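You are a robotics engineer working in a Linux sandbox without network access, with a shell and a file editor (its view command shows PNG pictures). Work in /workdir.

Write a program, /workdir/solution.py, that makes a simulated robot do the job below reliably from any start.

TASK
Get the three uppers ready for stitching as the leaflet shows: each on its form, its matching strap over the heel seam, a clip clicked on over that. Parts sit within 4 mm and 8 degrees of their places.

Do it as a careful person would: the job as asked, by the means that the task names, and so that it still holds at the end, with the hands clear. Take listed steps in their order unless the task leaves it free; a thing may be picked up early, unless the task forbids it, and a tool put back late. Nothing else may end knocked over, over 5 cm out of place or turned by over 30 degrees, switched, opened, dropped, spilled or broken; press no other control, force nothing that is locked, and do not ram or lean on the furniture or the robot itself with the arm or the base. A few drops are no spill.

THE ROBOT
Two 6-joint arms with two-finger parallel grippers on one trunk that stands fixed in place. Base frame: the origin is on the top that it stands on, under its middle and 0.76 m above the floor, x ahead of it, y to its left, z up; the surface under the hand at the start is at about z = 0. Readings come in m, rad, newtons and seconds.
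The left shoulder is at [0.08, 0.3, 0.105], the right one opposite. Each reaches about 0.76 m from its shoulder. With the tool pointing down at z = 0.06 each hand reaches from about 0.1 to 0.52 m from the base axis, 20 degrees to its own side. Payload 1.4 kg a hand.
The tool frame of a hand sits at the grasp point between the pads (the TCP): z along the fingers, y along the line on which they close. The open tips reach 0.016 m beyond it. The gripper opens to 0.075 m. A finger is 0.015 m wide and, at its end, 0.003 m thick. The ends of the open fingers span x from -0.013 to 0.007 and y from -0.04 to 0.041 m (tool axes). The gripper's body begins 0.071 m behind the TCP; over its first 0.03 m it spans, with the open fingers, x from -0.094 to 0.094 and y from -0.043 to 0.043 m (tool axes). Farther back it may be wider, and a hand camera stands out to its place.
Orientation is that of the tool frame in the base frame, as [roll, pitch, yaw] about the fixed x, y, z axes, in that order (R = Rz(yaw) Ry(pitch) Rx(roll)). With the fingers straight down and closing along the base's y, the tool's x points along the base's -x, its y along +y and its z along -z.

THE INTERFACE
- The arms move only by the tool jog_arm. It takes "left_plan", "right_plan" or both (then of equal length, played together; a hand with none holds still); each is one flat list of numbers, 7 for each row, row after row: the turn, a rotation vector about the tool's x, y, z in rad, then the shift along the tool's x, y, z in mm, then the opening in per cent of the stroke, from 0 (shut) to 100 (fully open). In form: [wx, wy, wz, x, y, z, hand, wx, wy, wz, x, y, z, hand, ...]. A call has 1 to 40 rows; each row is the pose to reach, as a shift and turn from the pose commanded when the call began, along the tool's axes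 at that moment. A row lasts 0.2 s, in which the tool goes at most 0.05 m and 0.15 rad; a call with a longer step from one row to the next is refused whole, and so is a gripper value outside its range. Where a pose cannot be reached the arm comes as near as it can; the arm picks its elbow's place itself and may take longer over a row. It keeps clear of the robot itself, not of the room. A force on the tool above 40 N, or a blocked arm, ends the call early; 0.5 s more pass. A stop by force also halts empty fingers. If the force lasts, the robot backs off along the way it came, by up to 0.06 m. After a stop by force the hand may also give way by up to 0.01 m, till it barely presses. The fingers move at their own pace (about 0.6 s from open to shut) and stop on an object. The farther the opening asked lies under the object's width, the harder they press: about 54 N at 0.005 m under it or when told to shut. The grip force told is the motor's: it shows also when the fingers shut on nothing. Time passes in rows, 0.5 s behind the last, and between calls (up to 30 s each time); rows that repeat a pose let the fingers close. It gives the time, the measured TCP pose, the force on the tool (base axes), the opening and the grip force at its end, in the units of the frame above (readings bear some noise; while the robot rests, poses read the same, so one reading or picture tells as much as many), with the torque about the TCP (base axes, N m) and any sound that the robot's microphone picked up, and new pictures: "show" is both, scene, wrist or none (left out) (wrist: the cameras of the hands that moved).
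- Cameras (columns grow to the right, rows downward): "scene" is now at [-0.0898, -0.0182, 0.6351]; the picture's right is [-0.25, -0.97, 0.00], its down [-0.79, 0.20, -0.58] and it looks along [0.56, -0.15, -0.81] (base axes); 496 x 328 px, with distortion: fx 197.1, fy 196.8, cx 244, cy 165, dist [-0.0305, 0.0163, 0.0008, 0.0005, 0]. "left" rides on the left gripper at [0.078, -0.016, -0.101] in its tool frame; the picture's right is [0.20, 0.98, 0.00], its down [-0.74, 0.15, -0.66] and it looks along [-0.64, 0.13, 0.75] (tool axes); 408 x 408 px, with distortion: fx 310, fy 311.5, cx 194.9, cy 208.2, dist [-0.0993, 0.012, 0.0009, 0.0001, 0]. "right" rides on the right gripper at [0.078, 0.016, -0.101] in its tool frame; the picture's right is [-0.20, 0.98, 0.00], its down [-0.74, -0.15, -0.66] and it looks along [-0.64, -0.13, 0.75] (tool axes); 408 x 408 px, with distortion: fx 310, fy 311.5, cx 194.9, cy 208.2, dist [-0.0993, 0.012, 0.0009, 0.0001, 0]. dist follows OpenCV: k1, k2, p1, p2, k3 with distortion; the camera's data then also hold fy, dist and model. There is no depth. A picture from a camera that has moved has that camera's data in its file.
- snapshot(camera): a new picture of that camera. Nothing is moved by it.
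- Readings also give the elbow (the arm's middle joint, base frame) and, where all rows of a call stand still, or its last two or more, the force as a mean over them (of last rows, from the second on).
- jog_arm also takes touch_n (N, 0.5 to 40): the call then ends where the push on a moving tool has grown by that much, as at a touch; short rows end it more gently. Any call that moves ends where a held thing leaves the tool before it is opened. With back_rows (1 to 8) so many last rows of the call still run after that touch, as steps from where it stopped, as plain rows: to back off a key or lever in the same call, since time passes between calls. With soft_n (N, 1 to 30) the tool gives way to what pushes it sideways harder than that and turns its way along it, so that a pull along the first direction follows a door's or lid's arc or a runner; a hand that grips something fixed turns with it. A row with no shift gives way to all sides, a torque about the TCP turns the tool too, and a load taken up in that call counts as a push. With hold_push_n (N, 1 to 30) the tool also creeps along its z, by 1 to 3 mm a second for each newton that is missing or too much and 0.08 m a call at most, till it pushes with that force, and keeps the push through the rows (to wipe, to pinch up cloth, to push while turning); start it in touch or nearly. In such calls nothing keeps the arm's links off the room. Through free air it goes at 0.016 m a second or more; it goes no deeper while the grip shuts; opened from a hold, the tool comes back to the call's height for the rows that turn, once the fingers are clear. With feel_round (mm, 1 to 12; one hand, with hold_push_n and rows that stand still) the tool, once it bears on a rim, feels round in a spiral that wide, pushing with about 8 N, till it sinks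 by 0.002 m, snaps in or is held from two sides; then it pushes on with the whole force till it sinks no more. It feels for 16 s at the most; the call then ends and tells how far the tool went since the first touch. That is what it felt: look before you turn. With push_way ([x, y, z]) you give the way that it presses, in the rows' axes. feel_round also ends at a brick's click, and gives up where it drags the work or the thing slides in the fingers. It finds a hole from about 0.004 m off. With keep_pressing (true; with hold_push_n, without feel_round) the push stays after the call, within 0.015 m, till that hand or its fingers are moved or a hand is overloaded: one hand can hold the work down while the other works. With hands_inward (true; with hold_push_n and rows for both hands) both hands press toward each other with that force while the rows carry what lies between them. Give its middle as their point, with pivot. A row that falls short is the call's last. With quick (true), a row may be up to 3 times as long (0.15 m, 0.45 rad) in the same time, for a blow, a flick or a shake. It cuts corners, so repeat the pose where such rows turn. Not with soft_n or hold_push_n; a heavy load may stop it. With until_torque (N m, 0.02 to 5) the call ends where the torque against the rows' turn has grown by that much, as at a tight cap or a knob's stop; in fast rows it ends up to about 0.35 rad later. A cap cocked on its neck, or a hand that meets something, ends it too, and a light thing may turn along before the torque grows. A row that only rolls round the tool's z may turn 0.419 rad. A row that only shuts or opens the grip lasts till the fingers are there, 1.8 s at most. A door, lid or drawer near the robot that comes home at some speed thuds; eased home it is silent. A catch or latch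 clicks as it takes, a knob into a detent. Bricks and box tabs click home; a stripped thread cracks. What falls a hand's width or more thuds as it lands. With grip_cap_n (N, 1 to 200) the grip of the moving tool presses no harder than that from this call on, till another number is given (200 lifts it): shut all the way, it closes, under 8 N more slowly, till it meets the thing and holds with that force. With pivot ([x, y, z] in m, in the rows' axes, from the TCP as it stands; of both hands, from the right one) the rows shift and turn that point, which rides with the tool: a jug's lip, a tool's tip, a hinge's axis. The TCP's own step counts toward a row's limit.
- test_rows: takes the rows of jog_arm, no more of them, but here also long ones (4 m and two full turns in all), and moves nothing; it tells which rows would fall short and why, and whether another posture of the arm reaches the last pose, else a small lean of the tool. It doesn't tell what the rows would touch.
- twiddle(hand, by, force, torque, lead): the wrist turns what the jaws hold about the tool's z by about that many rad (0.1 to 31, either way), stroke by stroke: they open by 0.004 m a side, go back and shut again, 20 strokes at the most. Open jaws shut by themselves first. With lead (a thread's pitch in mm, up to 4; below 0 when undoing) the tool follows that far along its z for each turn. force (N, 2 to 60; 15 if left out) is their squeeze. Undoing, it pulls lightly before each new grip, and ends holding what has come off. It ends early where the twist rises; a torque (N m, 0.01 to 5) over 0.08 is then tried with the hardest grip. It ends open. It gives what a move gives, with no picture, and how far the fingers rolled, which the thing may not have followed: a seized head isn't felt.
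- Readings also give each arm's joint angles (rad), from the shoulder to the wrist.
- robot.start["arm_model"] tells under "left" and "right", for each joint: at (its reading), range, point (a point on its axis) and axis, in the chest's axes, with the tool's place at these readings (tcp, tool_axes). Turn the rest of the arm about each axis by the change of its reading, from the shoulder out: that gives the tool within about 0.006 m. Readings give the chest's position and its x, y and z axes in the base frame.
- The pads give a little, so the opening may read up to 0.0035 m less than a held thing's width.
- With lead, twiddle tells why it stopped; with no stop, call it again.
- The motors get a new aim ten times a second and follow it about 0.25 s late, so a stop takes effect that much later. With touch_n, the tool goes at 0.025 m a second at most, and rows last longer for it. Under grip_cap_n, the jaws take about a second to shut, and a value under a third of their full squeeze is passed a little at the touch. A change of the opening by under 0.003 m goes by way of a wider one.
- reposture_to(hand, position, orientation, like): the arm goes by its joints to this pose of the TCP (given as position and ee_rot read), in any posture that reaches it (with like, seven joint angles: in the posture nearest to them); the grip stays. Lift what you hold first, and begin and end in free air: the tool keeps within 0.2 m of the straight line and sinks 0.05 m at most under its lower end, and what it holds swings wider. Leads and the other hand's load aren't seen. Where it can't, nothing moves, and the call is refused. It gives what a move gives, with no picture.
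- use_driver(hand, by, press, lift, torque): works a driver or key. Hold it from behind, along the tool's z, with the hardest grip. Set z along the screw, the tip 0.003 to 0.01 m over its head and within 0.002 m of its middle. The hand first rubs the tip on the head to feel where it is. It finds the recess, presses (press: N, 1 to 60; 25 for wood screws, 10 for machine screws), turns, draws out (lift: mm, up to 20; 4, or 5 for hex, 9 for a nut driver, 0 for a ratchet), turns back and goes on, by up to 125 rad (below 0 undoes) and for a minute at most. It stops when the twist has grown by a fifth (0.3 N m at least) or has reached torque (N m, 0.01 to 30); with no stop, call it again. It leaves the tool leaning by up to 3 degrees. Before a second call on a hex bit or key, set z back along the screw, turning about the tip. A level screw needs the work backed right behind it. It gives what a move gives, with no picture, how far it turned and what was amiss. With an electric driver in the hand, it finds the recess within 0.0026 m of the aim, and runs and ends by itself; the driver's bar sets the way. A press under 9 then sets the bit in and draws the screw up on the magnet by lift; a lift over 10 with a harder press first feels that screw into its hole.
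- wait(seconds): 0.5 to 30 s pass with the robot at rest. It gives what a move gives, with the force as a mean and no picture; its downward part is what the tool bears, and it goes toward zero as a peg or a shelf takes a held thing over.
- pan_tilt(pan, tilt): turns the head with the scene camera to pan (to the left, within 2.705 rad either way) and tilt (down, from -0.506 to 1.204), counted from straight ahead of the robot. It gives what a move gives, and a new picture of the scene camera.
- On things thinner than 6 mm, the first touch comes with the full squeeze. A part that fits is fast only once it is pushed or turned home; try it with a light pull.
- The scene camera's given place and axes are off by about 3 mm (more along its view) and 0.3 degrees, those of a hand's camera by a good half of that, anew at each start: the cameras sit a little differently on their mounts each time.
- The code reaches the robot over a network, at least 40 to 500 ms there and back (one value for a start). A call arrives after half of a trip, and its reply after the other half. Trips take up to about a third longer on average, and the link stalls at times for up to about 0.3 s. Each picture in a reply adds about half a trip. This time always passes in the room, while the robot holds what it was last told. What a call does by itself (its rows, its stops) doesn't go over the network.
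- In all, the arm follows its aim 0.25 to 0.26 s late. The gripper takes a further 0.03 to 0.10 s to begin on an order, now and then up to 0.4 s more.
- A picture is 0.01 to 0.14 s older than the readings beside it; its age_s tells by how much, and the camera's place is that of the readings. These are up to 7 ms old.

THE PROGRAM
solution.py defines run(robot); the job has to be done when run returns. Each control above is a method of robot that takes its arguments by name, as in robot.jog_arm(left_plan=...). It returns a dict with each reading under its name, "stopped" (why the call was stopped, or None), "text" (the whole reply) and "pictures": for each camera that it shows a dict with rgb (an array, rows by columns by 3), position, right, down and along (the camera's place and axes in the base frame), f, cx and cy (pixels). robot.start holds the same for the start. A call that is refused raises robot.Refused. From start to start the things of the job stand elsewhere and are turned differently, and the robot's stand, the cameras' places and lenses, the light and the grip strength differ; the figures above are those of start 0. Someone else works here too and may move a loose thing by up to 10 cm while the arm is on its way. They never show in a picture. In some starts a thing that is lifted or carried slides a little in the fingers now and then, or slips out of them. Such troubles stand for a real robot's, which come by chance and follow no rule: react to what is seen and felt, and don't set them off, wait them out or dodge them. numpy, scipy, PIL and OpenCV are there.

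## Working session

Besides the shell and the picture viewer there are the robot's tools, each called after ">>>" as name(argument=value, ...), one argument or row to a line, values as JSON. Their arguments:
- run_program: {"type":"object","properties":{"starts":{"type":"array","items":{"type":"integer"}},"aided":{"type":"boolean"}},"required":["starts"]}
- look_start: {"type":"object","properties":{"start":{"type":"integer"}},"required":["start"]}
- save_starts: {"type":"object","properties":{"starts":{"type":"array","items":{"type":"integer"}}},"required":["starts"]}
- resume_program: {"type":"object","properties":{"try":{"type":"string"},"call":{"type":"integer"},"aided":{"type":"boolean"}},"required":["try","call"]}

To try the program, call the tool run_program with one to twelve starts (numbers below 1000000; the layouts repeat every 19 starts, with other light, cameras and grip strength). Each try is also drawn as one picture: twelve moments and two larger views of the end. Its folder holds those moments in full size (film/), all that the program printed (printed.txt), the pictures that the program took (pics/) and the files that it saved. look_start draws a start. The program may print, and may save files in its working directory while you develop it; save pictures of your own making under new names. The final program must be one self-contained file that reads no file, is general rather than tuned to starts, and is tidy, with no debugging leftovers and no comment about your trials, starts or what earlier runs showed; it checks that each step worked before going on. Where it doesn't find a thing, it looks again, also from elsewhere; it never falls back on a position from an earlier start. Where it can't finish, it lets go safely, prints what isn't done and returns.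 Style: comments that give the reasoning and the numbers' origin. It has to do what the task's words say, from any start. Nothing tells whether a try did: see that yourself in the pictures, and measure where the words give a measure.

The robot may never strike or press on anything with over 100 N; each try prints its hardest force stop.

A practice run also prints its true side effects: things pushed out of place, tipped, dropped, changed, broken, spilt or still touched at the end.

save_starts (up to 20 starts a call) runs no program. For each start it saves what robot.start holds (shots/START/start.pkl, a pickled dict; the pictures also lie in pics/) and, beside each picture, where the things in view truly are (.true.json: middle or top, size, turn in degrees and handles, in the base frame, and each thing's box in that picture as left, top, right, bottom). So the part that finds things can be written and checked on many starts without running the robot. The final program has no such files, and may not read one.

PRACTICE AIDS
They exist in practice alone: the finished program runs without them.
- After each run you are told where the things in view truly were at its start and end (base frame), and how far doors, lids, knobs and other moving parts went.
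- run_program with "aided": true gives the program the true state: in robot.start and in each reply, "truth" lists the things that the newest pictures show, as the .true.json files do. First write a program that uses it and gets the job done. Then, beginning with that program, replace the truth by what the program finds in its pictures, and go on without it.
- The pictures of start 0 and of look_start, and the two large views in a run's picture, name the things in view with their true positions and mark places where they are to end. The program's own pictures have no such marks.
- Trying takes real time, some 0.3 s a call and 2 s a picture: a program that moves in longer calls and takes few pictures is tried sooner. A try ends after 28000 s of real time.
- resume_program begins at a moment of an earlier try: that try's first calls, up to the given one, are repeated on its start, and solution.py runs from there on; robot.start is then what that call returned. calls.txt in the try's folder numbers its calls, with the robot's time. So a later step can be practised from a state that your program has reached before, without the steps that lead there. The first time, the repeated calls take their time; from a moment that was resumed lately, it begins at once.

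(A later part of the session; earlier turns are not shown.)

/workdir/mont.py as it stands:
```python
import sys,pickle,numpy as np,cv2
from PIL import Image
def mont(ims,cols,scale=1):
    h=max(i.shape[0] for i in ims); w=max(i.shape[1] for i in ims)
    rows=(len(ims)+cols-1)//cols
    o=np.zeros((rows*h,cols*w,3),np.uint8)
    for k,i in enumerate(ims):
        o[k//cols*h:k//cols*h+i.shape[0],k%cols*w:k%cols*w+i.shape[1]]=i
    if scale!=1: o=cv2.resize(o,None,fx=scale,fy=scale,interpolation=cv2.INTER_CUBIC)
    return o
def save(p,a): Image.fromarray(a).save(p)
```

```bash
cd /workdir; grep -n "^## \|search" runs/024_start49/trace.txt | cut -c1-190 | sed -n 1,75p
```

```text
3:  search1 c3 board True 6s 78/79 78/79 77/78 33/87 30/86 None [ 295.6 -332.2   -0.     0.     0.   -89.8] sig 0.3
4:  search2 c3 holder True 7s 41/42 41/42 40/41 42/46 21/25 None [  62.  -615.5    0.     0.     0.  -122.1] sig 0.3
5:  search3 c3 red upper False 1s
6:  search4 c3 black upper True 6s 30/30 29/29 2/7 6/10 None [304.3 -67.8  -0.    0.   -0.  -86.5] sig 0.3
7:  search5 c3 blue upper True 3s 13/14 10/13 9/15 3/14 3/18 None [288.3  77.    0.    0.    0.  104.4] sig 0.3
9:  search6 c5 red upper True 4s 19/20 20/21 None [ 248.4 -680.4   -0.    -0.     0.  -153.1] sig 0.3
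11:  search7 c7 board True 2s 357/388 357/389 357/389 357/387 357/390 None [ 296.3 -332.9   -0.     0.     0.   -89.8] sig 0.1
22:## take black upper right h8 from None [304.3 -67.8  -0.    0.   -0.  -86.5]
36:## hold black upper [-0.6 -0.5  2.9  0.4  0.  -0.1]
37:## put black upper on board [ 295.9 -334.4   12.     0.     0.1  -89.9] tilt 0
40:## hold black upper [-0.7 -0.4  2.9  0.4  0.  -0.1]
47:## hold black upper [-0.7 -0.4  2.9  0.5 -0.  -0.1]
54:## let go black upper off [0.7 1.  0.7 0.2 0.  0.1]
59:## inspect black upper [ 0.7  0.1  0.   0.   0.  -0.1]
60:## take blue upper right t8 from None [288.3  77.    0.    0.    0.  104.4]
79:## hold blue upper [-0.4  0.6 -1.2 -0.3 -0.3 -0. ]
80:## put blue upper on None [305.6  87.6   0.    0.    0.   60. ] tilt 0
93:## let go blue upper off [-1.2  0.6  3.3  0.1  0.2  0. ]
96:## take blue upper right h8 from None [305.6  87.6   0.    0.    0.   60. ]
112:## hold blue upper [-0.5 -0.5  1.4  0.1 -0.2 -0.2]
113:## put blue upper on board [ 300.  -449.8   12.    -0.     0.1  -89.9] tilt 0
117:## hold blue upper [-0.6 -0.5  1.3  0.  -0.2 -0.1]
124:## hold blue upper [-0.6 -0.5  1.3  0.  -0.3 -0.1]
138:## let go blue upper off [ 0.6  0.8  1.8  0.5 -0.3 -0.1]
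143:## inspect blue upper [ 0.4  0.8  0.   0.   0.  -0.6]
144:## take red upper right h8 from None [ 248.4 -680.4   -0.    -0.     0.  -153.1]
157:## hold red upper [-0.6  0.5  1.9  0.3  0.  -0.2]
158:## put red upper on board [ 293.1 -219.4   12.1   -0.     0.1  -89.9] tilt 0
161:## hold red upper [-0.7  0.4  1.8  0.3  0.1 -0.2]
168:## hold red upper [-0.7  0.5  1.8  0.3  0.  -0.2]
176:## let go red upper off [-0.3  0.7  0.8 -0.1  0.2 -0.2]
181:## inspect red upper [ 0.   0.1  0.   0.   0.  -0.2]
184:  search39 c154 holder True 5s 94/97 95/98 95/125 95/98 97/126 None [  59.4 -616.1   -0.2    0.1   -0.1 -121.5] sig 0.3
185:  search40 c154 red strap True 0s 42/42 holder [  55.6 -670.    63.5    0.4   -0.  -121.2] sig 0.3
186:  search41 c154 black strap True 0s 53/53 holder [ 105.5 -589.1   63.6    0.1    0.1 -121.8] sig 0.3
187:  search42 c154 blue strap True 0s 48/48 holder [  80.5 -629.6   63.6   -0.    -0.  -121. ] sig 0.3
188:## take red strap right A5 from holder [  55.6 -670.    63.5    0.4   -0.  -121.2]
201:## hold red strap [ 0.4 -0.3  0.5  0.6  0.2 -0.5]
202:## put red strap on red upper [ 177.9 -217.4   66.8   -0.     0.1  -90.2] tilt 0
205:## hold red strap [ 0.5 -0.4  0.4  0.3  0.  -0.6]
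211:## hold red strap [ 0.4 -0.4  0.5  0.1  0.1 -0.7]
215:## hold red strap [ 0.4 -0.4  0.5 -0.   0.1 -0.7]
228:## let go red strap off [-0.6  0.1  0.7  0.   0.1  0.1]
233:## inspect red upper [-0.8 -0.1  0.   0.   0.  -0. ] red strap [-0.5  0.5 -1.   0.3  0.7  0. ]
234:## take black strap right A0 from holder [ 106.2 -587.9   63.7    0.1   -0.1 -121.8]
252:## Trouble: the black strap has left the fingers.
358:## Trouble: the black strap is nowhere to be seen.
447:## Trouble: the black strap is nowhere to be seen.
540:## take black strap right V-90r17s-12 from None [ 111.2  224.7   37.6  -38.2 -159.3   63.2]
560:## Trouble: the fingers met something 158 mm before the black strap.
573:## take black strap right W80 from None [125.5 260.8  67.7 -23.3   9.4 -15.7]
578:## Trouble: the right arm was stopped: stopped in row 5 (right hand): the arm was blocked; the commanded pose is now the measured one.
601:## take black strap right B60r17s12low from None [ 59.1  60.7  38.  -29.  -28.9  -7.4]
623:## Trouble: the fingers closed to 0.0 mm on the black strap.
626:## Trouble: the right arm was stopped: stopped in row 10 (right hand): the arm was blocked (arm near the robot's body); the commanded pose is now the measured one.
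707:## Trouble: the black strap is nowhere to be seen.
803:## Trouble: the black strap is nowhere to be seen.
901:## Trouble: the black strap is nowhere to be seen.
911:## take black strap right E-15r17 from None [ 116.7  244.5   38.2  -21.2 -151.2   58.6]
931:## Trouble: the fingers met something 161 mm before the black strap.
944:## take black strap right V-105r0s-23low from None [ 124.6  257.9   26.1  -22.9 -162.3   42.2]
965:## Trouble: the fingers met something 60 mm before the black strap.
982:## take black strap right E0r17 from None [ 122.6  255.1   28.1  -20.3 -155.    53.7]
1002:## Trouble: the fingers met something 168 mm before the black strap.
1015:## take black strap right W60r-0s-23 from None [126.5 261.8  68.9 -23.3   9.4 -15.7]
1034:## Trouble: the fingers met something 29 mm before the black strap.
1117:## Trouble: the black strap is nowhere to be seen.
1228:## Trouble: the black strap is nowhere to be seen.
1335:## Trouble: the black strap is nowhere to be seen.
1337:## Not done: the black strap over its seam; the blue strap over its seam; a clip on the red upper; a clip on the black upper; a clip on the blue upper; the last look at all three.
1349:## calls 1242 cpu 1049 time 3286.2
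```

```bash
cd /workdir && cat src/p3_vision.py src/p4_belief.py; cat off.py
```

```text
# --------------------------------------------------------------------------------- pictures

class View:
    """A picture, its lens, and for each paint a map (0 to 1) of how much a pixel looks like it."""

    def __init__(self, picture):
        self.rgb = picture["rgb"].astype(np.float32)
        self.size = np.array(self.rgb.shape[1::-1])
        self.focal = np.array([picture["f"], picture.get("fy", picture["f"])])
        self.centre = np.array([picture["cx"], picture["cy"]])
        self.dist = np.array(picture.get("dist", np.zeros(5)), float)
        # Light and colour cast vary, so colours count relative to the grey table and board,
        # which are the brighter pixels without much colour.
        image = cv2.GaussianBlur(self.rgb, (0, 0), 0.6)
        some = image[::3, ::3].reshape(-1, 3) + 1
        grey = (some.mean(1) > np.median(some.mean(1))) & (some.max(1) < 1.45 * some.min(1))
        image /= np.median(some[grey] if grey.sum() > 200 else some, 0)
        r, g, b = np.moveaxis(np.log(image + 0.06), 2, 0)
        # Each ramp spans the gap between that paint's colour ratio and the next paint's.
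        red, blue = ramp(r - g, 0.35, 0.75), ramp(b - r, 0.45, 0.9)
        yellow = ramp(g - b - 1.5 * np.maximum(r - g, 0), 0.12, 0.45)  # wood is redder than a clip
        warm = ramp(r - b, 0.15, 0.5)
        self.darkness = ramp(-np.log(image.mean(2) + 0.03), 0.2, 2.0)
        dark = self.darkness * (1 - red) * (1 - blue)
        tan = ramp(r - g, 0.07, 0.18) * (1 - red) * ramp(b - g, -0.2, -0.1)  # and yellower than a strap's inner face
        self.maps = np.stack([yellow, red, blue, dark * (1 - 0.7 * warm), warm * (1 - red) * (1 - yellow),
                              tan, dark * (1 - warm)]).astype(np.float32)

    def pixel(self, points):
        """Where points in the camera's axes show in the picture."""
        depth = np.maximum(points[..., 2], 1e-3)
        x, y = points[..., 0] / depth, points[..., 1] / depth
        k1, k2, p1, p2, _ = self.dist
        r = x * x + y * y
        radial = 1 + k1 * r + k2 * r * r
        return self.centre + self.focal * np.stack([x * radial + 2 * p1 * x * y + p2 * (r + 2 * x * x),
                                                    y * radial + p1 * (r + 2 * y * y) + 2 * p2 * x * y], -1)

    def areas(self, paint):
        """A paint's map without the doubtful: shadows reach 0.45 in that of black, and nothing looks like a clip."""
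        return ramp(self.maps[paint], *((0.1, 0.4) if paint == YELLOW else (0.4, 0.7)))

    def rays(self, pixels):
        flat = (np.asarray(pixels, float).reshape(-1, 1, 2) - self.centre) / self.focal
        flat = cv2.undistortPoints(flat, np.eye(3), self.dist) if len(flat) else flat
        return np.c_[flat.reshape(-1, 2), np.ones(len(flat))]

    def shows(self, points):
        pixel = self.pixel(points)
        ahead = np.hypot(points[..., 0], points[..., 1]) < 1.8 * points[..., 2]  # the lens model holds so far
        return ahead & (pixel > 3).all(-1) & (pixel < self.size - 4).all(-1)


def cast(items, rays):
    """Depth, paint and item number of what each ray meets first; items are (mesh, pose) pairs."""
    depth, paint, owner = np.full(len(rays), 9.), np.full(len(rays), PLAIN), np.full(len(rays), -1)
    for number, (mesh, T) in enumerate(items):
        points = moved(T, mesh.points)
        near = np.arange(len(rays))
        if points[:, 2].min() > 0.01:
            flat = points[:, :2] / points[:, 2:]
            near = np.flatnonzero(((rays[:, :2] >= flat.min(0)) & (rays[:, :2] <= flat.max(0))).all(1))
        if not len(near) or points[:, 2].max() < 0.01:
            continue
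        # A ray meets a triangle if it is a sum of its corners with no negative weight.
        a, b, c = points[mesh.faces.T]
        duals = np.stack([np.cross(b, c), np.cross(c, a), np.cross(a, b)])
        volume = (duals[0] * a).sum(1)
        front = np.flatnonzero(volume < -1e-15)
        duals = (duals[:, front] / volume[front, None]).astype(np.float32)
        some = rays[near].astype(np.float32)
        ray, face = np.nonzero((some @ duals[0].T >= 0) & (some @ duals[1].T >= 0) & (some @ duals[2].T >= 0))
        z = 1 / (some[ray] * duals.sum(0)[face]).sum(1)
        order = np.argsort(-z)  # the nearest hit is written last
        order = order[z[order] < depth[near[ray[order]]]]
        hit = near[ray[order]]
        depth[hit], paint[hit], owner[hit] = z[order], mesh.paint[front[face[order]]], number
    return depth, paint, owner


class Outline:
    """Points, about 3 px apart, on the colour borders that one of the items should show."""

    def __init__(self, view, items, number):
        mesh, T = items[number]
        points = moved(T, mesh.points)
        front = np.linalg.det(points[mesh.faces]) < 0
        a, b = mesh.sides.T
        edges = mesh.edges[(front[a] != front[b]) | (front[a] & (mesh.paint[a] != mesh.paint[b]))]
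        start, end = points[edges.T]
        length = np.minimum(np.linalg.norm(view.pixel(end) - view.pixel(start), axis=1), 450) / 3
        marks = np.arange(0.5, length.sum())
        edge = np.minimum(np.searchsorted(np.cumsum(length), marks), len(length) - 1)
        along = (end - start)[edge]
        spots = end[edge] - along * ((np.cumsum(length)[edge] - marks) / length[edge])[:, None]
        along, spots = along[view.shows(spots)], spots[view.shows(spots)]
        normal = (view.pixel(spots + along * 1e-3) - view.pixel(spots))[:, ::-1] * [-1, 1]
        normal /= np.linalg.norm(normal, axis=1)[:, None] + 1e-12
        rays, aside = spots / spots[:, 2:], np.c_[normal / view.focal, np.zeros(len(spots))]
        probes = np.vstack([rays + px * aside for px in (0, -0.8, 0.8, -1.9, 1.9, -4, 4)])
        depth, paint, owner = [answer.reshape(7, -1) for answer in cast(items, probes)]
        key, other, flip = paint[1:3].min(0), paint[1:3].max(0), paint[2] < paint[1]
        # A border counts if nothing hides it, its two sides differ and its paint is wider than the
        # blur.  Under 4 px the paint's hue may be lost, and black or wood beside something tan or
        # unsure may not show a border: missing those proves nothing.
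        wide, wider = [np.where(flip, paint[k + 1], paint[k]) == key for k in (3, 5)]
        sure = wide & wider & (~np.isin(other, (TAN, UNSURE)) | (key < BLACK))
        keep = ((depth[0] > spots[:, 2] - 1.2 * MM) & (depth[1:3].min(0) > spots[:, 2] - 8 * MM)
                & (owner[1:3] == number).any(0) & (key != other) & (key <= FINGER) & (other != FINGER)
                & (wide | (key == BLACK)))
        normal[flip] *= -1  # it points out of the key paint
        self.view, self.key, self.normal, self.sure = view, key[keep], normal[keep], sure[keep]
        self.dim = (((key == RED) | (key == BLUE)) & ~wider & (other != BLACK))[keep]
        self.points = moved(inverse(T), spots[keep])
        self.slack = np.maximum(1, 0.35 * MM * view.focal[0] / spots[keep, 2])  # px; the meshes are true to 0.35 mm
        self.found, self.clear = view.pixel(spots[keep]), np.zeros(keep.sum())

    def search(self, reach):
        """Find each border in the picture, within about `reach` px, and how clear it is (0 to 1)."""
        if not len(self.key):
            return
        offsets = np.arange(-int(2 * reach) - 8, int(2 * reach) + 9) * 0.5
        lines = self.found[:, None] + offsets[:, None] * self.normal[:, None]
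        tangent = self.normal[:, None, ::-1] * [1, -1]

        def sample(image, which):
            return sum(cv2.remap(image, (lines[which] + d * tangent[which]).astype(np.float32), None,
                                 cv2.INTER_LINEAR, borderMode=cv2.BORDER_REPLICATE) for d in (-1, 0, 1)) / 3

        # The paint's map tells which border is meant ...
        likeness = np.zeros(lines.shape[:2])
        for key in np.unique(self.key):
            likeness[self.key == key] = sample(self.view.maps[key], self.key == key)
        if self.dim.any():
            likeness[self.dim] = np.maximum(likeness[self.dim], 0.8 * sample(self.view.darkness, self.dim))
        drop = likeness[:, 5:-11] - likeness[:, 11:-5]
        row = np.arange(len(lines))
        at = np.argmax(drop * np.exp(-0.5 * (offsets[8:-8] / reach) ** 2), 1)
        clear, at = ramp(drop[row, at], 0.05, 0.3), at + 8
        # ... and the steepest change of the plain colours tells where it is, without the map's bias.
        rgb = sample(self.view.rgb, row)
        profile = (rgb * (rgb[row, at + 4] - rgb[row, at - 4])[:, None]).sum(2)
        slope = np.zeros_like(profile)
        slope[:, 2:-2] = profile[:, 4:] + profile[:, 3:-1] - profile[:, 1:-3] - profile[:, :-4]
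        at += np.argmax(slope[row[:, None], at[:, None] + np.arange(-4, 5)], 1) - 4
        before, peak, after = slope[row, at - 1], slope[row, at], slope[row, at + 1]
        offset = offsets[at] + 0.25 * np.clip((before - after) / np.minimum(before - 2 * peak + after, -1e-6), -2, 2)
        self.found = self.found + offset[:, None] * self.normal
        self.clear = clear * (peak >= np.maximum(before, after))

    def misses(self, T):
        """By how many px the item at pose T misses the borders, and how a step of it changes that."""
        spots = moved(T, self.points)
        pixel = self.view.pixel(spots)
        slope = np.stack([((self.view.pixel(spots + 1e-6 * axis) - pixel) * self.normal).sum(1)
                          for axis in T[:3, :3].T], 1) * 1e6
        return ((pixel - self.found) * self.normal).sum(1), np.c_[slope, np.cross(self.points, slope)]


def scan(view, items, shifts, hidden):
    """How well the items' paints match the picture at each shift (camera axes); 1 is a full match."""
    points = np.vstack([moved(T, mesh.points) for mesh, T in items])
    if points[:, 2].min() < 0.02:
        return np.full(len(shifts), -1.)
    flat = points[:, :2] / points[:, 2:]
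    low, high = flat.min(0), flat.max(0)
    pitch = np.sqrt((high - low).prod()) / 22  # some 250 rays hit the items
    x, y = np.meshgrid(*[np.arange(a - 2 * pitch, b + 2.5 * pitch, pitch) for a, b in zip(low, high)])
    rays = np.c_[x.ravel(), y.ravel(), np.ones(x.size)]
    depth, paint, _ = cast(items, rays)
    near = cv2.erode(depth.reshape(x.shape), np.ones((5, 5))).ravel()
    spots = rays * np.where(depth < 9, depth, near)[:, None]
    score, total = np.zeros(len(shifts)), 0.
    for key in np.unique(paint[paint < FINGER]):
        # The paint should show on its own area and not in a ring round it.  Small patches count
        # by the root of their area, so that a tag or a strap still tells which way a thing faces.
        own = paint == key
        ring = cv2.dilate(own.reshape(x.shape).astype(np.uint8), np.ones((5, 5))).ravel() > 0
        ring &= ~own & ((paint != UNSURE) | (key < BLACK))
        tried = spots[own | ring][None] + shifts[:, None]
        u, v = np.moveaxis(np.clip(view.pixel(tried) + 0.5, 0, view.size - 1).astype(int), 2, 0)
        likeness = view.areas(key)[v, u]
        votes = np.where(own[own | ring], 1.5 * likeness - 0.5, -likeness) * view.shows(tried) * ~hidden[v, u]
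        score += votes.sum(1) / np.sqrt(own.sum())
        total += np.sqrt(own.sum())
    return score / max(total, 1)


class Sight:
    """What one picture says about a fallen part, given the depth and paint that the known things should show.

    A pixel votes 1 if it has the part's paint and no known thing explains that, and -1 if it has another."""

    def __init__(self, view, eye, part, depth, paint):
        self.view, self.back, self.mesh = view, inverse(eye), part.mesh.placed(shift(*-part.mesh.middle))
        alike = np.isin(paint, [part.paint, FINGER, UNSURE] if part.paint in (BLACK, WOOD) else [part.paint])
        self.explained, self.depth = cv2.dilate(np.float32(alike), np.ones((5, 5))), cv2.erode(depth, np.ones((5, 5)))
        self.maps = {TAN: 2 * view.areas(TAN) - 1, part.paint: np.minimum(2 * view.areas(part.paint) - 1, 1 - self.explained)}

    def votes(self, paint, pixels, depth):
        """The votes for a paint at these rows of pixels and this depth; none against where something hides it."""
        votes, front = [cv2.remap(image, pixels.astype(np.float32), None, cv2.INTER_LINEAR)
                        for image in (self.maps[paint], self.depth)]
        return np.where(front < depth - 0.012, np.maximum(votes, 0), votes)

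    def support(self, centre, attitudes, shifts, pitch):
        """The sum of the votes (mm²) over the part's area, for each attitude and each shift from the centre."""
        here, radius = moved(self.back, centre), np.linalg.norm(self.mesh.points, axis=1).max() + pitch
        disc = cube(radius, pitch, 2)
        disc = here + disc[np.hypot(*disc.T) < radius] @ np.linalg.svd(here[None])[2][1:]
        paints = np.array([cast([(self.mesh, self.back @ shift(*centre) @ T)], disc / disc[:, 2:])[1] for T in attitudes])
        centres = moved(self.back, centre + shifts)[:, None]
        pixels = self.view.pixel(disc) - self.view.pixel(here) + self.view.pixel(centres)
        return (pitch / MM) ** 2 * sum((paints == key).astype(np.float32) @ self.votes(key, pixels, centres[..., 2]).T
                                       for key in self.maps)


# How a fallen part may lie: heading anywhere, tipped over or leaning, and rolled about its length.
ATTITUDES = np.array([turn(Z, yaw * DEG) @ turn(Y, tipped * DEG) @ turn(Z, roll * DEG) for yaw in range(0, 360, 15)
                      for tipped in (0, 25, 50, 70, 90, 110, 135, 160) for roll in range(0, 360 if tipped else 1, 45)])


def likeliest(sights, part, spot, relief):
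    """The pose near a spot and above the relief that the sights support best, and its support."""
    ends = sights[0].mesh.points[::5]

    def support(centre, attitudes, shifts, pitch):
        corners = centre + moved(attitudes, ends)
        sunk = np.array([relief.sunk(corners + offset, relief.narrowed) for offset in shifts]).T
        # Heights are true to 2.5 mm; each millimetre deeper in the floor costs a tenth of a part's area.
        return (np.mean([sight.support(centre, attitudes, shifts, pitch) for sight in sights], 0)
                - 30 * np.maximum(sunk / MM - 2.5, 0))

    points = spot + cube(0.03, 0.003)  # the centre is about where most sights agree on the paint
    seen = [(sight, moved(sight.back, points)[None]) for sight in sights]
    agreed = sum(sight.votes(part.paint, sight.view.pixel(there), there[..., 2]) for sight, there in seen)
    agreed = np.maximum(agreed, 0) * (relief.sunk(points[:, None], relief.narrowed) < 0)
    centre = points[gaussian_filter(agreed.reshape(21, 21, 21), 1.5).argmax()]
    shifts, picks, found = cube(0.015, 0.003), [], []
    coarse = support(centre, ATTITUDES, shifts, 1.5 * MM)
    for k in np.argsort(-coarse.max(1)):
        if len(picks) < 6 and all(apart(ATTITUDES[k], ATTITUDES[other])[1] > 35 * DEG for other in picks):
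            picks.append(k)
    for k in picks:
        attitude, point = ATTITUDES[k], centre + shifts[coarse[k].argmax()]
        for angle, pitch in [(7, 1.2 * MM), (5, 0.9 * MM), (3, 0.6 * MM)]:
            turned = np.array([attitude @ step(np.r_[0, 0, 0, way * [1, 1, 2] * angle * DEG]) for way in cube(1, 1)])
            fine = support(point, turned, cube(2 * pitch, pitch), MM)
            best = np.unravel_index(fine.argmax(), fine.shape)
            attitude, point = turned[best[0]], point + cube(2 * pitch, pitch)[best[1]]
        found.append((shift(*point) @ attitude @ shift(*-part.mesh.middle), fine.max()))
    return max(found, key=lambda hit: hit[1])


# ----------------------------------------------------------------------------------- belief

def spread(x, y, z, about_x, about_y, about_z):
    """Standard deviations of a pose, given in mm and degrees."""
    return np.r_[np.array([x, y, z]) * MM, np.array([about_x, about_y, about_z]) * DEG]


class Belief:
    """The filter's state: small corrections to the arms, cameras and parts, and their covariance."""

    def __init__(self):
        self.x, self.P = np.zeros(0), np.zeros((0, 0))

    def add(self, sigma):
        slots = slice(len(self.x), len(self.x) + len(sigma))
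        self.x, self.P = np.pad(self.x, (0, len(sigma))), np.pad(self.P, (0, len(sigma)))
        self.fade(slots, np.diag(sigma))
        return slots

    def fade(self, slots, root, keep=0.):
        """Forget what is known of these corrections, but for the share `keep`; `root` is that of their covariance."""
        self.x[slots] *= keep
        self.P[slots] *= keep
        self.P[:, slots] *= keep
        self.P[slots, slots] += root @ root.T * (1 - keep ** 2)

    def updated(self, information, pull):
        return self.x + np.linalg.solve(np.eye(len(self.x)) + self.P @ information, self.P @ pull)


class Part:
    """A rigid thing.  Its pose is its parent's, then `anchor`, then the filter's correction."""

    def __init__(self, belief, name, mesh=None, paint=None, kind=None):
        self.belief, self.name, self.mesh, self.paint, self.kind = belief, name, mesh, paint, kind
        self.big = kind in (None, UPPER_KIND)
        self.parent, self.anchor, self.lost_at = None, None, None  # no anchor: not found yet, or lost
        self.slots, self.sigma = belief.add(np.zeros(6)), np.zeros(6)

    def put(self, parent, anchor, sigma):
        """`sigma` tells how far it may be off, along and about the parent's axes."""
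        self.parent, self.anchor, self.sigma = parent, anchor, sigma
        self.belief.fade(self.slots, np.kron(np.eye(2), anchor[:3, :3].T) * sigma)

    def loosen(self, sigma=None):
        """Allow for its having moved since the last picture."""
        self.put(self.parent, self.local(), self.sigma if sigma is None else sigma)

    def lose(self):
        if self.known():
            self.lost_at = self.pose()
        self.parent, self.anchor = None, None

    def local(self, x=None):
        return self.anchor @ step((self.belief.x if x is None else x)[self.slots])

    def pose(self, x=None):
        return self.parent.pose(x) @ self.local(x) if self.parent else self.local(x)

    def lineage(self):
        return [self] + (self.parent.lineage() if self.parent else [])

    def known(self):
        return all(part.anchor is not None for part in self.lineage())


class Tool(Part):
    """A hand where it truly is, from the joint readings.

    An arm's error is explained to half a millimetre by a shifted and tilted base, an offset
    at each joint and a sag of the elbow and the wrist; the rest is `play`, which changes slowly
    with the posture."""

    PLAY = np.diag(spread(0.6, 0.6, 0.6, 0.2, 0.2, 0.2))

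    def __init__(self, belief, side):
        super().__init__(belief, side + " hand")
        self.side, self.anchor, self.joints = side, np.eye(4), np.zeros(6)
        self.play = self.slots
        belief.add(np.r_[spread(3, 3, 3, 0.8, 0.8, 0.5), np.array([1.5, 1.5, 2, 2, 3, 3, 1, 0.3, 0.3]) * DEG])
        self.slots = slice(self.play.start, len(belief.x))
        belief.fade(self.play, self.PLAY)

    def read(self, T):
        joints = solve_joints(self.side, T)
        self.belief.fade(self.play, self.PLAY, keep=np.exp(-np.sum((joints - self.joints) ** 2)))
        self.joints = joints

    def errors(self, joints, x=None):
        """The poses of the play and of the base, and how far each joint is off its reading."""
        play, base, offsets, sag = np.split((self.belief.x if x is None else x)[self.slots], [6, 12, 18])
        # The levers that gravity has on the elbow and the two wrist joints.
        forearm, hand, roll = joints[..., 1:3].sum(-1), joints[..., 1:4].sum(-1), joints[..., 4]
        levers = np.zeros_like(joints)
        levers[..., 2:5] = np.stack([np.sin(forearm - FOREARM_BEND), np.sin(hand) * np.cos(roll),
                                     np.cos(hand) * np.sin(roll)], -1)
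        return step(play), step(base), offsets + np.r_[0, 0, sag, 0] * levers

    def true_pose(self, joints, x=None):
        play, base, off = self.errors(joints, x)
        return base @ chain(self.side, joints + off)[-1] @ play

    def local(self, x=None):
        return self.true_pose(self.joints, x)

    def joints_for(self, T):
        """The joint readings at which the hand truly is at pose T, or at each of a stack of poses."""
        play, base, _ = self.errors(self.joints)
        joints = solve_joints(self.side, inverse(base) @ T @ inverse(play))
        return joints - self.errors(joints)[2]


class Fit:
    """The filter's update for one picture: `subjects` are fitted, `others` only hide them."""

    # Blur and the meshes' own errors limit what one picture can tell about a part.
    FLOOR = spread(0.2, 0.2, 0.2, 0.15, 0.15, 0.15)

    def __init__(self, view, camera, subjects, others, start=None):
        """`start` is a pose in the camera's axes for the first subject, to begin the fit from."""
        belief = camera.belief
        self.belief, self.view, self.camera, self.subjects = belief, view, camera, subjects

        def poses(x, parts):
            back = inverse(camera.pose(x))
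            return [back @ part.pose(x) for part in parts]

        gains = self.gains(camera, poses)
        x = belief.x
        if start is not None:
            weighed = gains[0].T / (10 * self.FLOOR) ** 2
            x = belief.updated(weighed @ gains[0], weighed @ gap(poses(x, subjects)[0], start))
        reaches = [None] * len(subjects)
        for lap in itertools.count():
            items = list(zip([part.mesh for part in subjects + others], poses(x, subjects + others)))
            self.outlines = [Outline(view, items, k) for k in range(len(subjects))]
            for k, outline in enumerate(self.outlines):
                if lap == 0:  # search as far as the belief leaves open
                    slopes = outline.misses(items[k][1])[1] @ gains[k]
                    doubt = np.sqrt(np.max(((slopes @ belief.P) * slopes).sum(1), initial=0))
                    reaches[k] = np.clip(2 * doubt, 3, 12 if start is None else 7)
                else:
                    reaches[k] = max(2, 0.7 * reaches[k])
                outline.search(reaches[k])
            for _ in range(3):
                self.information, pull = self.evidence(poses(x, subjects), gains, reaches)
                x = belief.updated(self.information, pull + self.information @ (x - belief.x))
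            if lap > 1 and max(reaches) == 2:
                break
        self.x = x
        self.shown, self.matched = {}, {}
        for part, outline, T in zip(subjects, self.outlines, poses(x, subjects)):
            matched = (abs(outline.misses(T)[0]) < outline.slack) & (outline.clear > 0.3)
            self.shown[part], self.matched[part] = np.sum(matched | outline.sure), np.sum(matched)

    def gains(self, camera, poses):
        """How each correction moves each subject as the camera sees it."""
        x = self.belief.x
        gains = np.zeros((len(self.subjects), 6, len(x)))
        backs = [inverse(T) for T in poses(x, self.subjects)]
        for link in {link for part in self.subjects + [camera] for link in part.lineage()}:
            for slot in range(link.slots.start, link.slots.stop):
                nudged = x + 1e-4 * (np.arange(len(x)) == slot)
                for k, T in enumerate(poses(nudged, self.subjects)):
                    D = (backs[k] @ T) * 1e4
                    gains[k, :, slot] = D[0, 3], D[1, 3], D[2, 3], D[2, 1], D[0, 2], D[1, 0]
        return gains

    def evidence(self, poses, gains, reaches):
        information, pull = 0, 0
        for outline, T, gain, reach in zip(self.outlines, poses, gains, reaches):
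            miss, slope = outline.misses(T)
            # Borders scatter by 0.5 px; far ones are mostly wrong ones and count little.
            weight = outline.clear / (1 + (miss / outline.slack / max(0.4, 0.2 * reach)) ** 2) / (0.5 * outline.slack) ** 2
            # Blur may also move all of a part's borders outward, by 0.2 px.
            slope = np.c_[slope, np.ones(len(miss))]
            sharp = slope.T @ (slope * weight[:, None])
            soften = np.linalg.inv(np.eye(7) + sharp * np.r_[self.FLOOR, 0.2] ** 2)
            information += gain.T @ (soften @ sharp)[:6, :6] @ gain
            pull -= gain.T @ (soften @ slope.T @ (weight * miss))[:6]
        return information, pull

    def share(self, part):
        """The share of the part's borders that the picture bears out; a few borders prove nothing."""
        return self.matched.get(part, 0) / max(self.shown.get(part, 0), 12)

    def accept(self):
        P = np.linalg.solve(np.eye(len(self.x)) + self.belief.P @ self.information, self.belief.P)
        self.belief.x, self.belief.P = self.x, (P + P.T) / 2


"""Restore the state before a fit of a run: cell, view, camera, subjects = restore(run, n)."""
import pickle,numpy as np,cv2,types
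import main as M
from main import *
from PIL import Image
from mont import mont,save
np.set_printoptions(precision=1, suppress=True, linewidth=200)
U=np.array([1e3,1e3,1e3,57.3,57.3,57.3])
PARTS=[]
_p=Part.__init__
def _pi(s,*a,**k): _p(s,*a,**k); PARTS.append(s)
Part.__init__=_pi
_c={}
def load(run):
    if run not in _c: _c[run]=(pickle.load(open(f'/workdir/runs/{run}/log.pkl','rb')),pickle.load(open(f'/workdir/runs/{run}/states.pkl','rb')))
    return _c[run]
def restore(run,n):
    (start,log),states=load(run); st=states[n]; PARTS.clear()
    cell=Cell(types.SimpleNamespace(start=start))
    cell.belief.x=st['x'].copy(); cell.belief.P=st['P'].astype(float)
    for p,(par,anc,sig) in zip(PARTS,st['parts']): p.parent=None if par is None else PARTS[par]; p.anchor=anc; p.sigma=next((s for s in (ON_EDGE,ON_FORM,ON_TABLE,FALLEN,ASTRAY) if (s==sig).all()),sig)
    for s,(j,w,h) in st['arms'].items():
        a=cell.arms[s]; a.tool.joints=j; a.width=w; a.held=None if h is None else PARTS[h]; a.fingers.mesh=fingers_mesh(w); a.reading=chain(s,j)[-1]
    cam=PARTS[st['camera']]; name=cam.name.split()[0].replace('head','scene')
    pic=next(r['pictures'][name] for _,_,r in log[:st['call']][::-1] if name in (r.get('pictures') or {}))
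    pic=dict(pic,rgb=cv2.imdecode(pic['rgb'],1)); cell.shade.mesh=POLE+cell.arms['right'].outline(1)+cell.arms['left'].outline(1)
    view=cell.view=cell.overview(pic) if name=='scene' else View(pic)
    return cell,view,cam,[PARTS[k] for k in st['subjects']]
def draw(fit,k=2,gamma=0.75,r=13):
    v = fit.view; im = cv2.resize((255*(v.rgb/255)**gamma).astype(np.uint8), None, fx=k, fy=k, interpolation=cv2.INTER_CUBIC)
    for part, o in zip(fit.subjects, fit.outlines):
        T = inverse(fit.camera.pose(fit.x)) @ part.pose(fit.x); uv = v.pixel(moved(T, o.points)); e = abs(o.misses(T)[0])
        for u, m, c, s in zip(uv, e, o.clear, o.sure):
            cv2.circle(im, tuple(np.round(((u+.5)*k-.5)*16).astype(int)), r, (0, 255, 0) if c > 0.3 and m < 1 else (255, 0, 255) if s else (0,255,255), -1, cv2.LINE_AA, 4)
    return im[::-1, ::-1].copy() if 'head' not in fit.camera.name else im
def crop(fit,part,k=5,half=70,**kw):
    im=draw(fit,k,**kw); T=inverse(fit.camera.pose(fit.x))@part.pose(fit.x)
    c=fit.view.size-1-fit.view.pixel(moved(T,part.mesh.points.mean(0))); c=np.clip(c,half,fit.view.size-half).astype(int)
    return im[(c[1]-half)*k:(c[1]+half)*k,(c[0]-half)*k:(c[0]+half)*k]

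def render(cell,view,cam,parts=None,k=2):
    """The picture with the believed outlines."""
    im=cv2.resize((255*(view.rgb/255)**0.75).astype(np.uint8),None,fx=k,fy=k,interpolation=cv2.INTER_CUBIC)
    things=[t for t in cell.things+cam.blinds if t.known()]; items=[(t.mesh,inverse(cam.pose())@t.pose()) for t in things]
    for n,t in enumerate(things):
        if t in cam.blinds or (parts and t not in parts): continue
        for u in Outline(view,items,n).found: cv2.circle(im,tuple(np.round(((u+.5)*k-.5)*16).astype(int)),12,(0,255,0),-1,cv2.LINE_AA,4)
    return im[::-1,::-1].copy() if 'head' not in cam.name else im
if __name__=='__main__':
    import sys
    ims=[]
    for n in sys.argv[2:]:
        cell,view,cam,subs=restore(sys.argv[1],int(n))
        im=draw(cell.fit(view,cam,subs),r=11) if all(s.known() for s in subs) else render(cell,view,cam)
        im=cv2.resize(im,None,fx=.75,fy=.75,interpolation=cv2.INTER_AREA); cv2.putText(im,n,(5,20),0,.6,(255,255,0),2); ims.append(cv2.copyMakeBorder(im,0,612-im.shape[0],0,max(612-im.shape[1],0),0)[:,:612])
    c=min(3,len(ims)); ims+=[ims[0]*0]*(-len(ims)%c)
    Image.fromarray(np.vstack([np.hstack(ims[i:i+c]) for i in range(0,len(ims),c)])).save('/workdir/v/a.png')
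```

```bash
cd /workdir && sed -n 234,275p runs/024_start49/trace.txt | cut -c1-200; ls runs/024_start49 runs/024_start49/film
```

```text
## take black strap right A0 from holder [ 106.2 -587.9   63.7    0.1   -0.1 -121.8]
c193 t344 r n20 [ 105.9 -587.5  106.3] F [-0.2  2.4 -0.7] w21.9
  fit50 c194 holder:177/180 black strap:43/43 blue strap:37/38 clip:41/43 clip:15/23 clip:0/0 board:0/0 fingers:69/69 cam [ 0.3 -0.3 -0.2 -0.2 -0.1 -0.1]
c195 t348 r n3 [ 106.2 -589.8   91.4] F [ 0.5 -0.9  0. ] w21.9
c196 t349 r n1 [ 105.5 -588.3   88.2] F [-0.4 -0.1  0.1] w21.9
  fit51 c197 holder:175/181 black strap:46/46 blue strap:42/43 clip:42/48 clip:16/22 clip:0/0 board:0/0 fingers:57/57 cam [ 0.   0.1 -0.2  0.  -0.  -0. ]
c198 t352 r n1 [ 106.3 -589.2   84.9] F [-0.6  0.8 -0.7] w21.9
c199 t353 r n1 [ 105.5 -588.5   80.5] F [-0.6  0.8  0.2] w21.9
c200 t354 r n1 [ 105.7 -589.9   75.2] F [0.3 0.3 0. ] w21.9
c201 t355 r n1 [ 105.4 -589.5   71.1] F [-0.1 -0.3  0. ] w21.9
c202 t356 r n1 [ 105.1 -589.5   68.7] F [ 0.2 -0.7  0.1] w21.9
c203 t356 r n1 [ 104.7 -589.1   68.9] F [ 1.1 -1.   0.2] w21.9
c204 t357 r n1 [ 105.3 -589.6   69.2] F [-0.7  0.2 -0.1] w21.9
c205 t358 r n1 [ 105.2 -590.6   71. ] F [-0.1  0.6 -0.1] w21.9
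c206 t359 r n1 [ 105.1 -590.7   70.9] F [-0.1  0.2  0.6] w21.9
c207 t360 r n1 [ 104.6 -589.6   70.4] F [ 0.2 -2.1  0.1] w21.9
c208 t361 r n3 [ 104.5 -589.4   69.9] F [-0.3 -0.4  0.8] w8.1
c209 t364 r n9 [ 105.1 -588.2  124.6] F [ 0.7 -0.5 -0.2] w0.0 stopped in row 9 (right hand): the held thing left the tool; the commanded pose is now the measured one
## Trouble: the black strap has left the fingers.
c210 t371 r n28 [ 136.6 -569.2  166.3] F [-0.7 -0.5  0.6] w74.3
  fit52 c211 board:31/32 fingers:147/148 cam [ 0.2  0.2 -0.  -0.3  0.1  0.2]
c212 t374 r n5 [  98.8 -596.6  167.3] F [-0.2  0.3  0.4] w74.3
  fit53 c213 board:11/17 fingers:164/167 cam [ 0.1  0.  -0.1 -0.1  0.   0. ]
c214 t377 r n7 [ 227.8 -593.2  168.3] F [ 0.5  0.8 -0.3] w74.3
  fit54 c215 board:37/38 fingers:137/145 cam [ 0.1  0.1  0.   0.  -0.   0.1]
c216 t380 r n10 [ 147.1 -604.1   95.8] F [0.5 0.2 0.7] w74.3
  fit55 c217 board:5/6 fingers:170/174 cam [-0.1  0.1  0.1 -0.  -0.   0. ]
c218 t384 r n8 [  79.4 -589.7  104.1] F [-0.1 -0.4  0.1] w74.3
  fit56 c219 board:32/32 fingers:164/169 cam [ 0.1  0.1 -0.2 -0.1  0.2  0.1]
c220 t389 r n19 [ 100.6 -565.9  104.4] F [ 0.1 -0.5  1.3] w74.3
  fit57 c221 board:0/0 fingers:141/141 cam [-0.  0. -0.  0.  0.  0.]
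c222 t396 r n19 [ 119.9 -580.7  104.9] F [0.4 0.1 1.1] w74.3
  fit58 c223 board:16/16 fingers:154/154 cam [-0.4  0.3 -0.2  0.  -0.1 -0.2]
c224 t408 r n19 [  66.  -422.6  161.2] F [-0.3 -0.4 -0.6] w74.3
  fit59 c225 board:51/51 fingers:170/175 cam [-0.1 -0.2 -0.2  0.1 -0.  -0. ]
c226 t417 r n30 [ 207.5 -435.4  165.5] F [-0.5 -0.1  0.7] w74.3
c227 t418 r n1 [ 209.1 -437.   165.2] F [-0.1 -0.4 -0.1] w74.3
  fit60 c228 board:106/108 fingers:112/137 cam [-0.   0.1  0.4 -0.3  0.1  0.1]
c229 t422 r n14 [ 120.7 -698.9  189.6] F [0.6 1.1 0. ] w74.3
  fit61 c230 board:0/0 fingers:116/118 cam [ 0. -0. -0. -0. -0. -0.]
c231 t426 r n11 [ 110.3 -668.    96.2] F [-1.   1.1  0.2] w74.3
  fit62 c232 board:0/0 fingers:146/164 cam [ 0. -0.  0. -0. -0. -0.]
runs/024_start49:
calls.txt
film
film.png
log.pkl
pics
printed.txt
solution.py
states.pkl
trace.txt

runs/024_start49/film:
00_0s.png
01_70s.png
02_160s.png
03_267s.png
04_417s.png
05_843s.png
06_1049s.png
07_1443s.png
08_1775s.png
09_2202s.png
10_3028s.png
11_3286s.png
```

View /workdir/runs/024_start49/film.png

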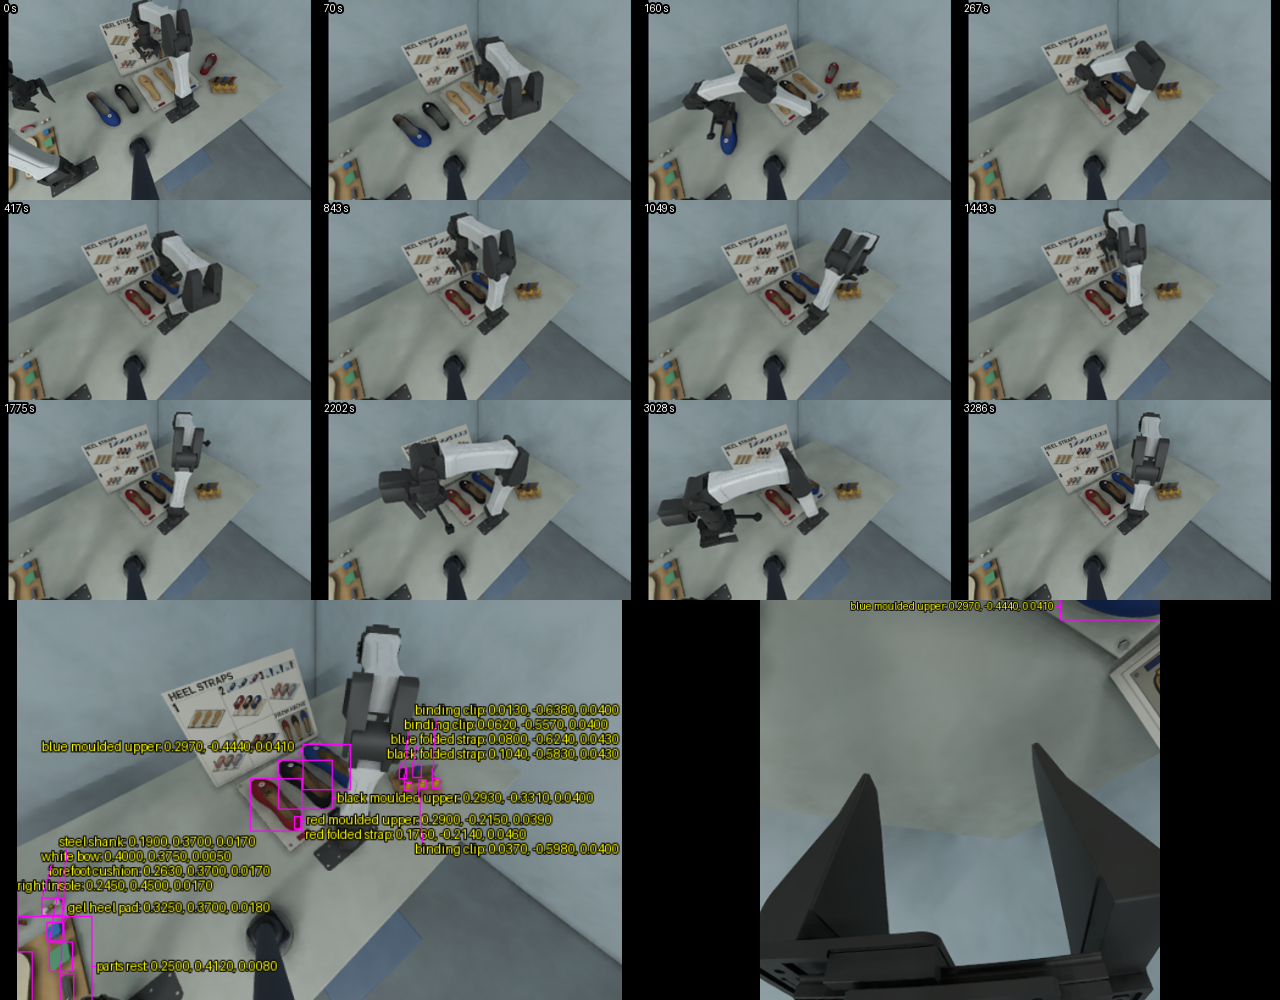

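```bash
cd /workdir && cat nog.py; python3 off.py 024_start49 52 54 55 56 57 58
```

```text
"""Replays the pinpoint and the planning of a run: nog.py RUN [k] (the k-th 'no grip')"""
from off import *
from fall import cut,sheet
from dry import gname
import sys,re,time
def replay(run,pattern='no grip',k=0):
    L=open(f'runs/{run}/trace.txt').read().split('\n'); i=[j for j,l in enumerate(L) if re.search(pattern,l)][k]
    ns=[int(l.split()[0][3:]) for l in L[:i] if l.startswith('  fit')][-4:]
    name=re.search('(clip|red strap|blue strap|black strap)',L[i]).group(1); sights=[]; cams=[]
    for n in ns:
        cell,view,cam,_=restore(run,n); part=next(t for t in cell.things if t.name==name and not t.known())
        if not sights: spot=cell.blobs(view,cam,part,6)[0]
        sights.append(cell.sight(view,cam,part)); cams.append((view,cam))
    rel=Relief(cell.others(part)); T,sc=likeliest(sights,part,spot,rel); T=up(T,max(rel.sunk(moved(T,part.mesh.points),rel.narrowed),0)); part.put(None,T,FALLEN)
    print(run,name,sc,middle(part)*1e3,'up',T[2,:3]*10)
    return cell,part,[cut(v,c,middle(part),66,2,T,part) for v,c in cams]
def why(cell,part):
    P=Planner(cell,part); G=part.kind.grips+roughened([g for g in part.kind.rough if (part.pose()@g.pose)[2,2]<-.6])
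    T=np.array([part.pose()@g.pose for g in G]); ok=(T[:,2,2]<-0.3)&(abs(T[:,2,1])<0.42); rows=[]
    for g,t in zip([g for g,o in zip(G,ok) if o],T[ok]):
        m=max(min(a.margin(t),a.margin(up(t,part.kind.approach[-1][0]))) for a in P.arms); f=moved(t,finger_points(g.span,g.opening)); b=moved(t,BODY)
        rows.append((m,P.relief.sunk(f,P.relief.exact)+MM,P.relief.sunk(b,P.relief.widened)+8*MM,clearance(b[::3],P.fixtures).min()))
    r=np.array(rows); c=np.c_[r[:,0]>-.01,r[:,1]<.006,r[:,2]<.006,r[:,3]>0]
    print('of',len(r),'reach/fing/body/room',c.sum(0),'all but one',[int(np.delete(c,k,1).all(1).sum()) for k in range(4)],'all',c.all(1).sum(),'least finger lift',(r[c[:,[0,2,3]].all(1),1].min(initial=1)*1e3).round(1),'least body lift',(r[c[:,[0,1,3]].all(1),2].min(initial=1)*1e3).round(1))
if __name__=='__main__':
    ims=[]
    for a in sys.argv[1:]:
        a=a.split(':'); cell,part,im=replay(a[0],*a[1:2],*map(int,a[2:])); ims+=im; why(cell,part)
    sheet(ims,4)
```

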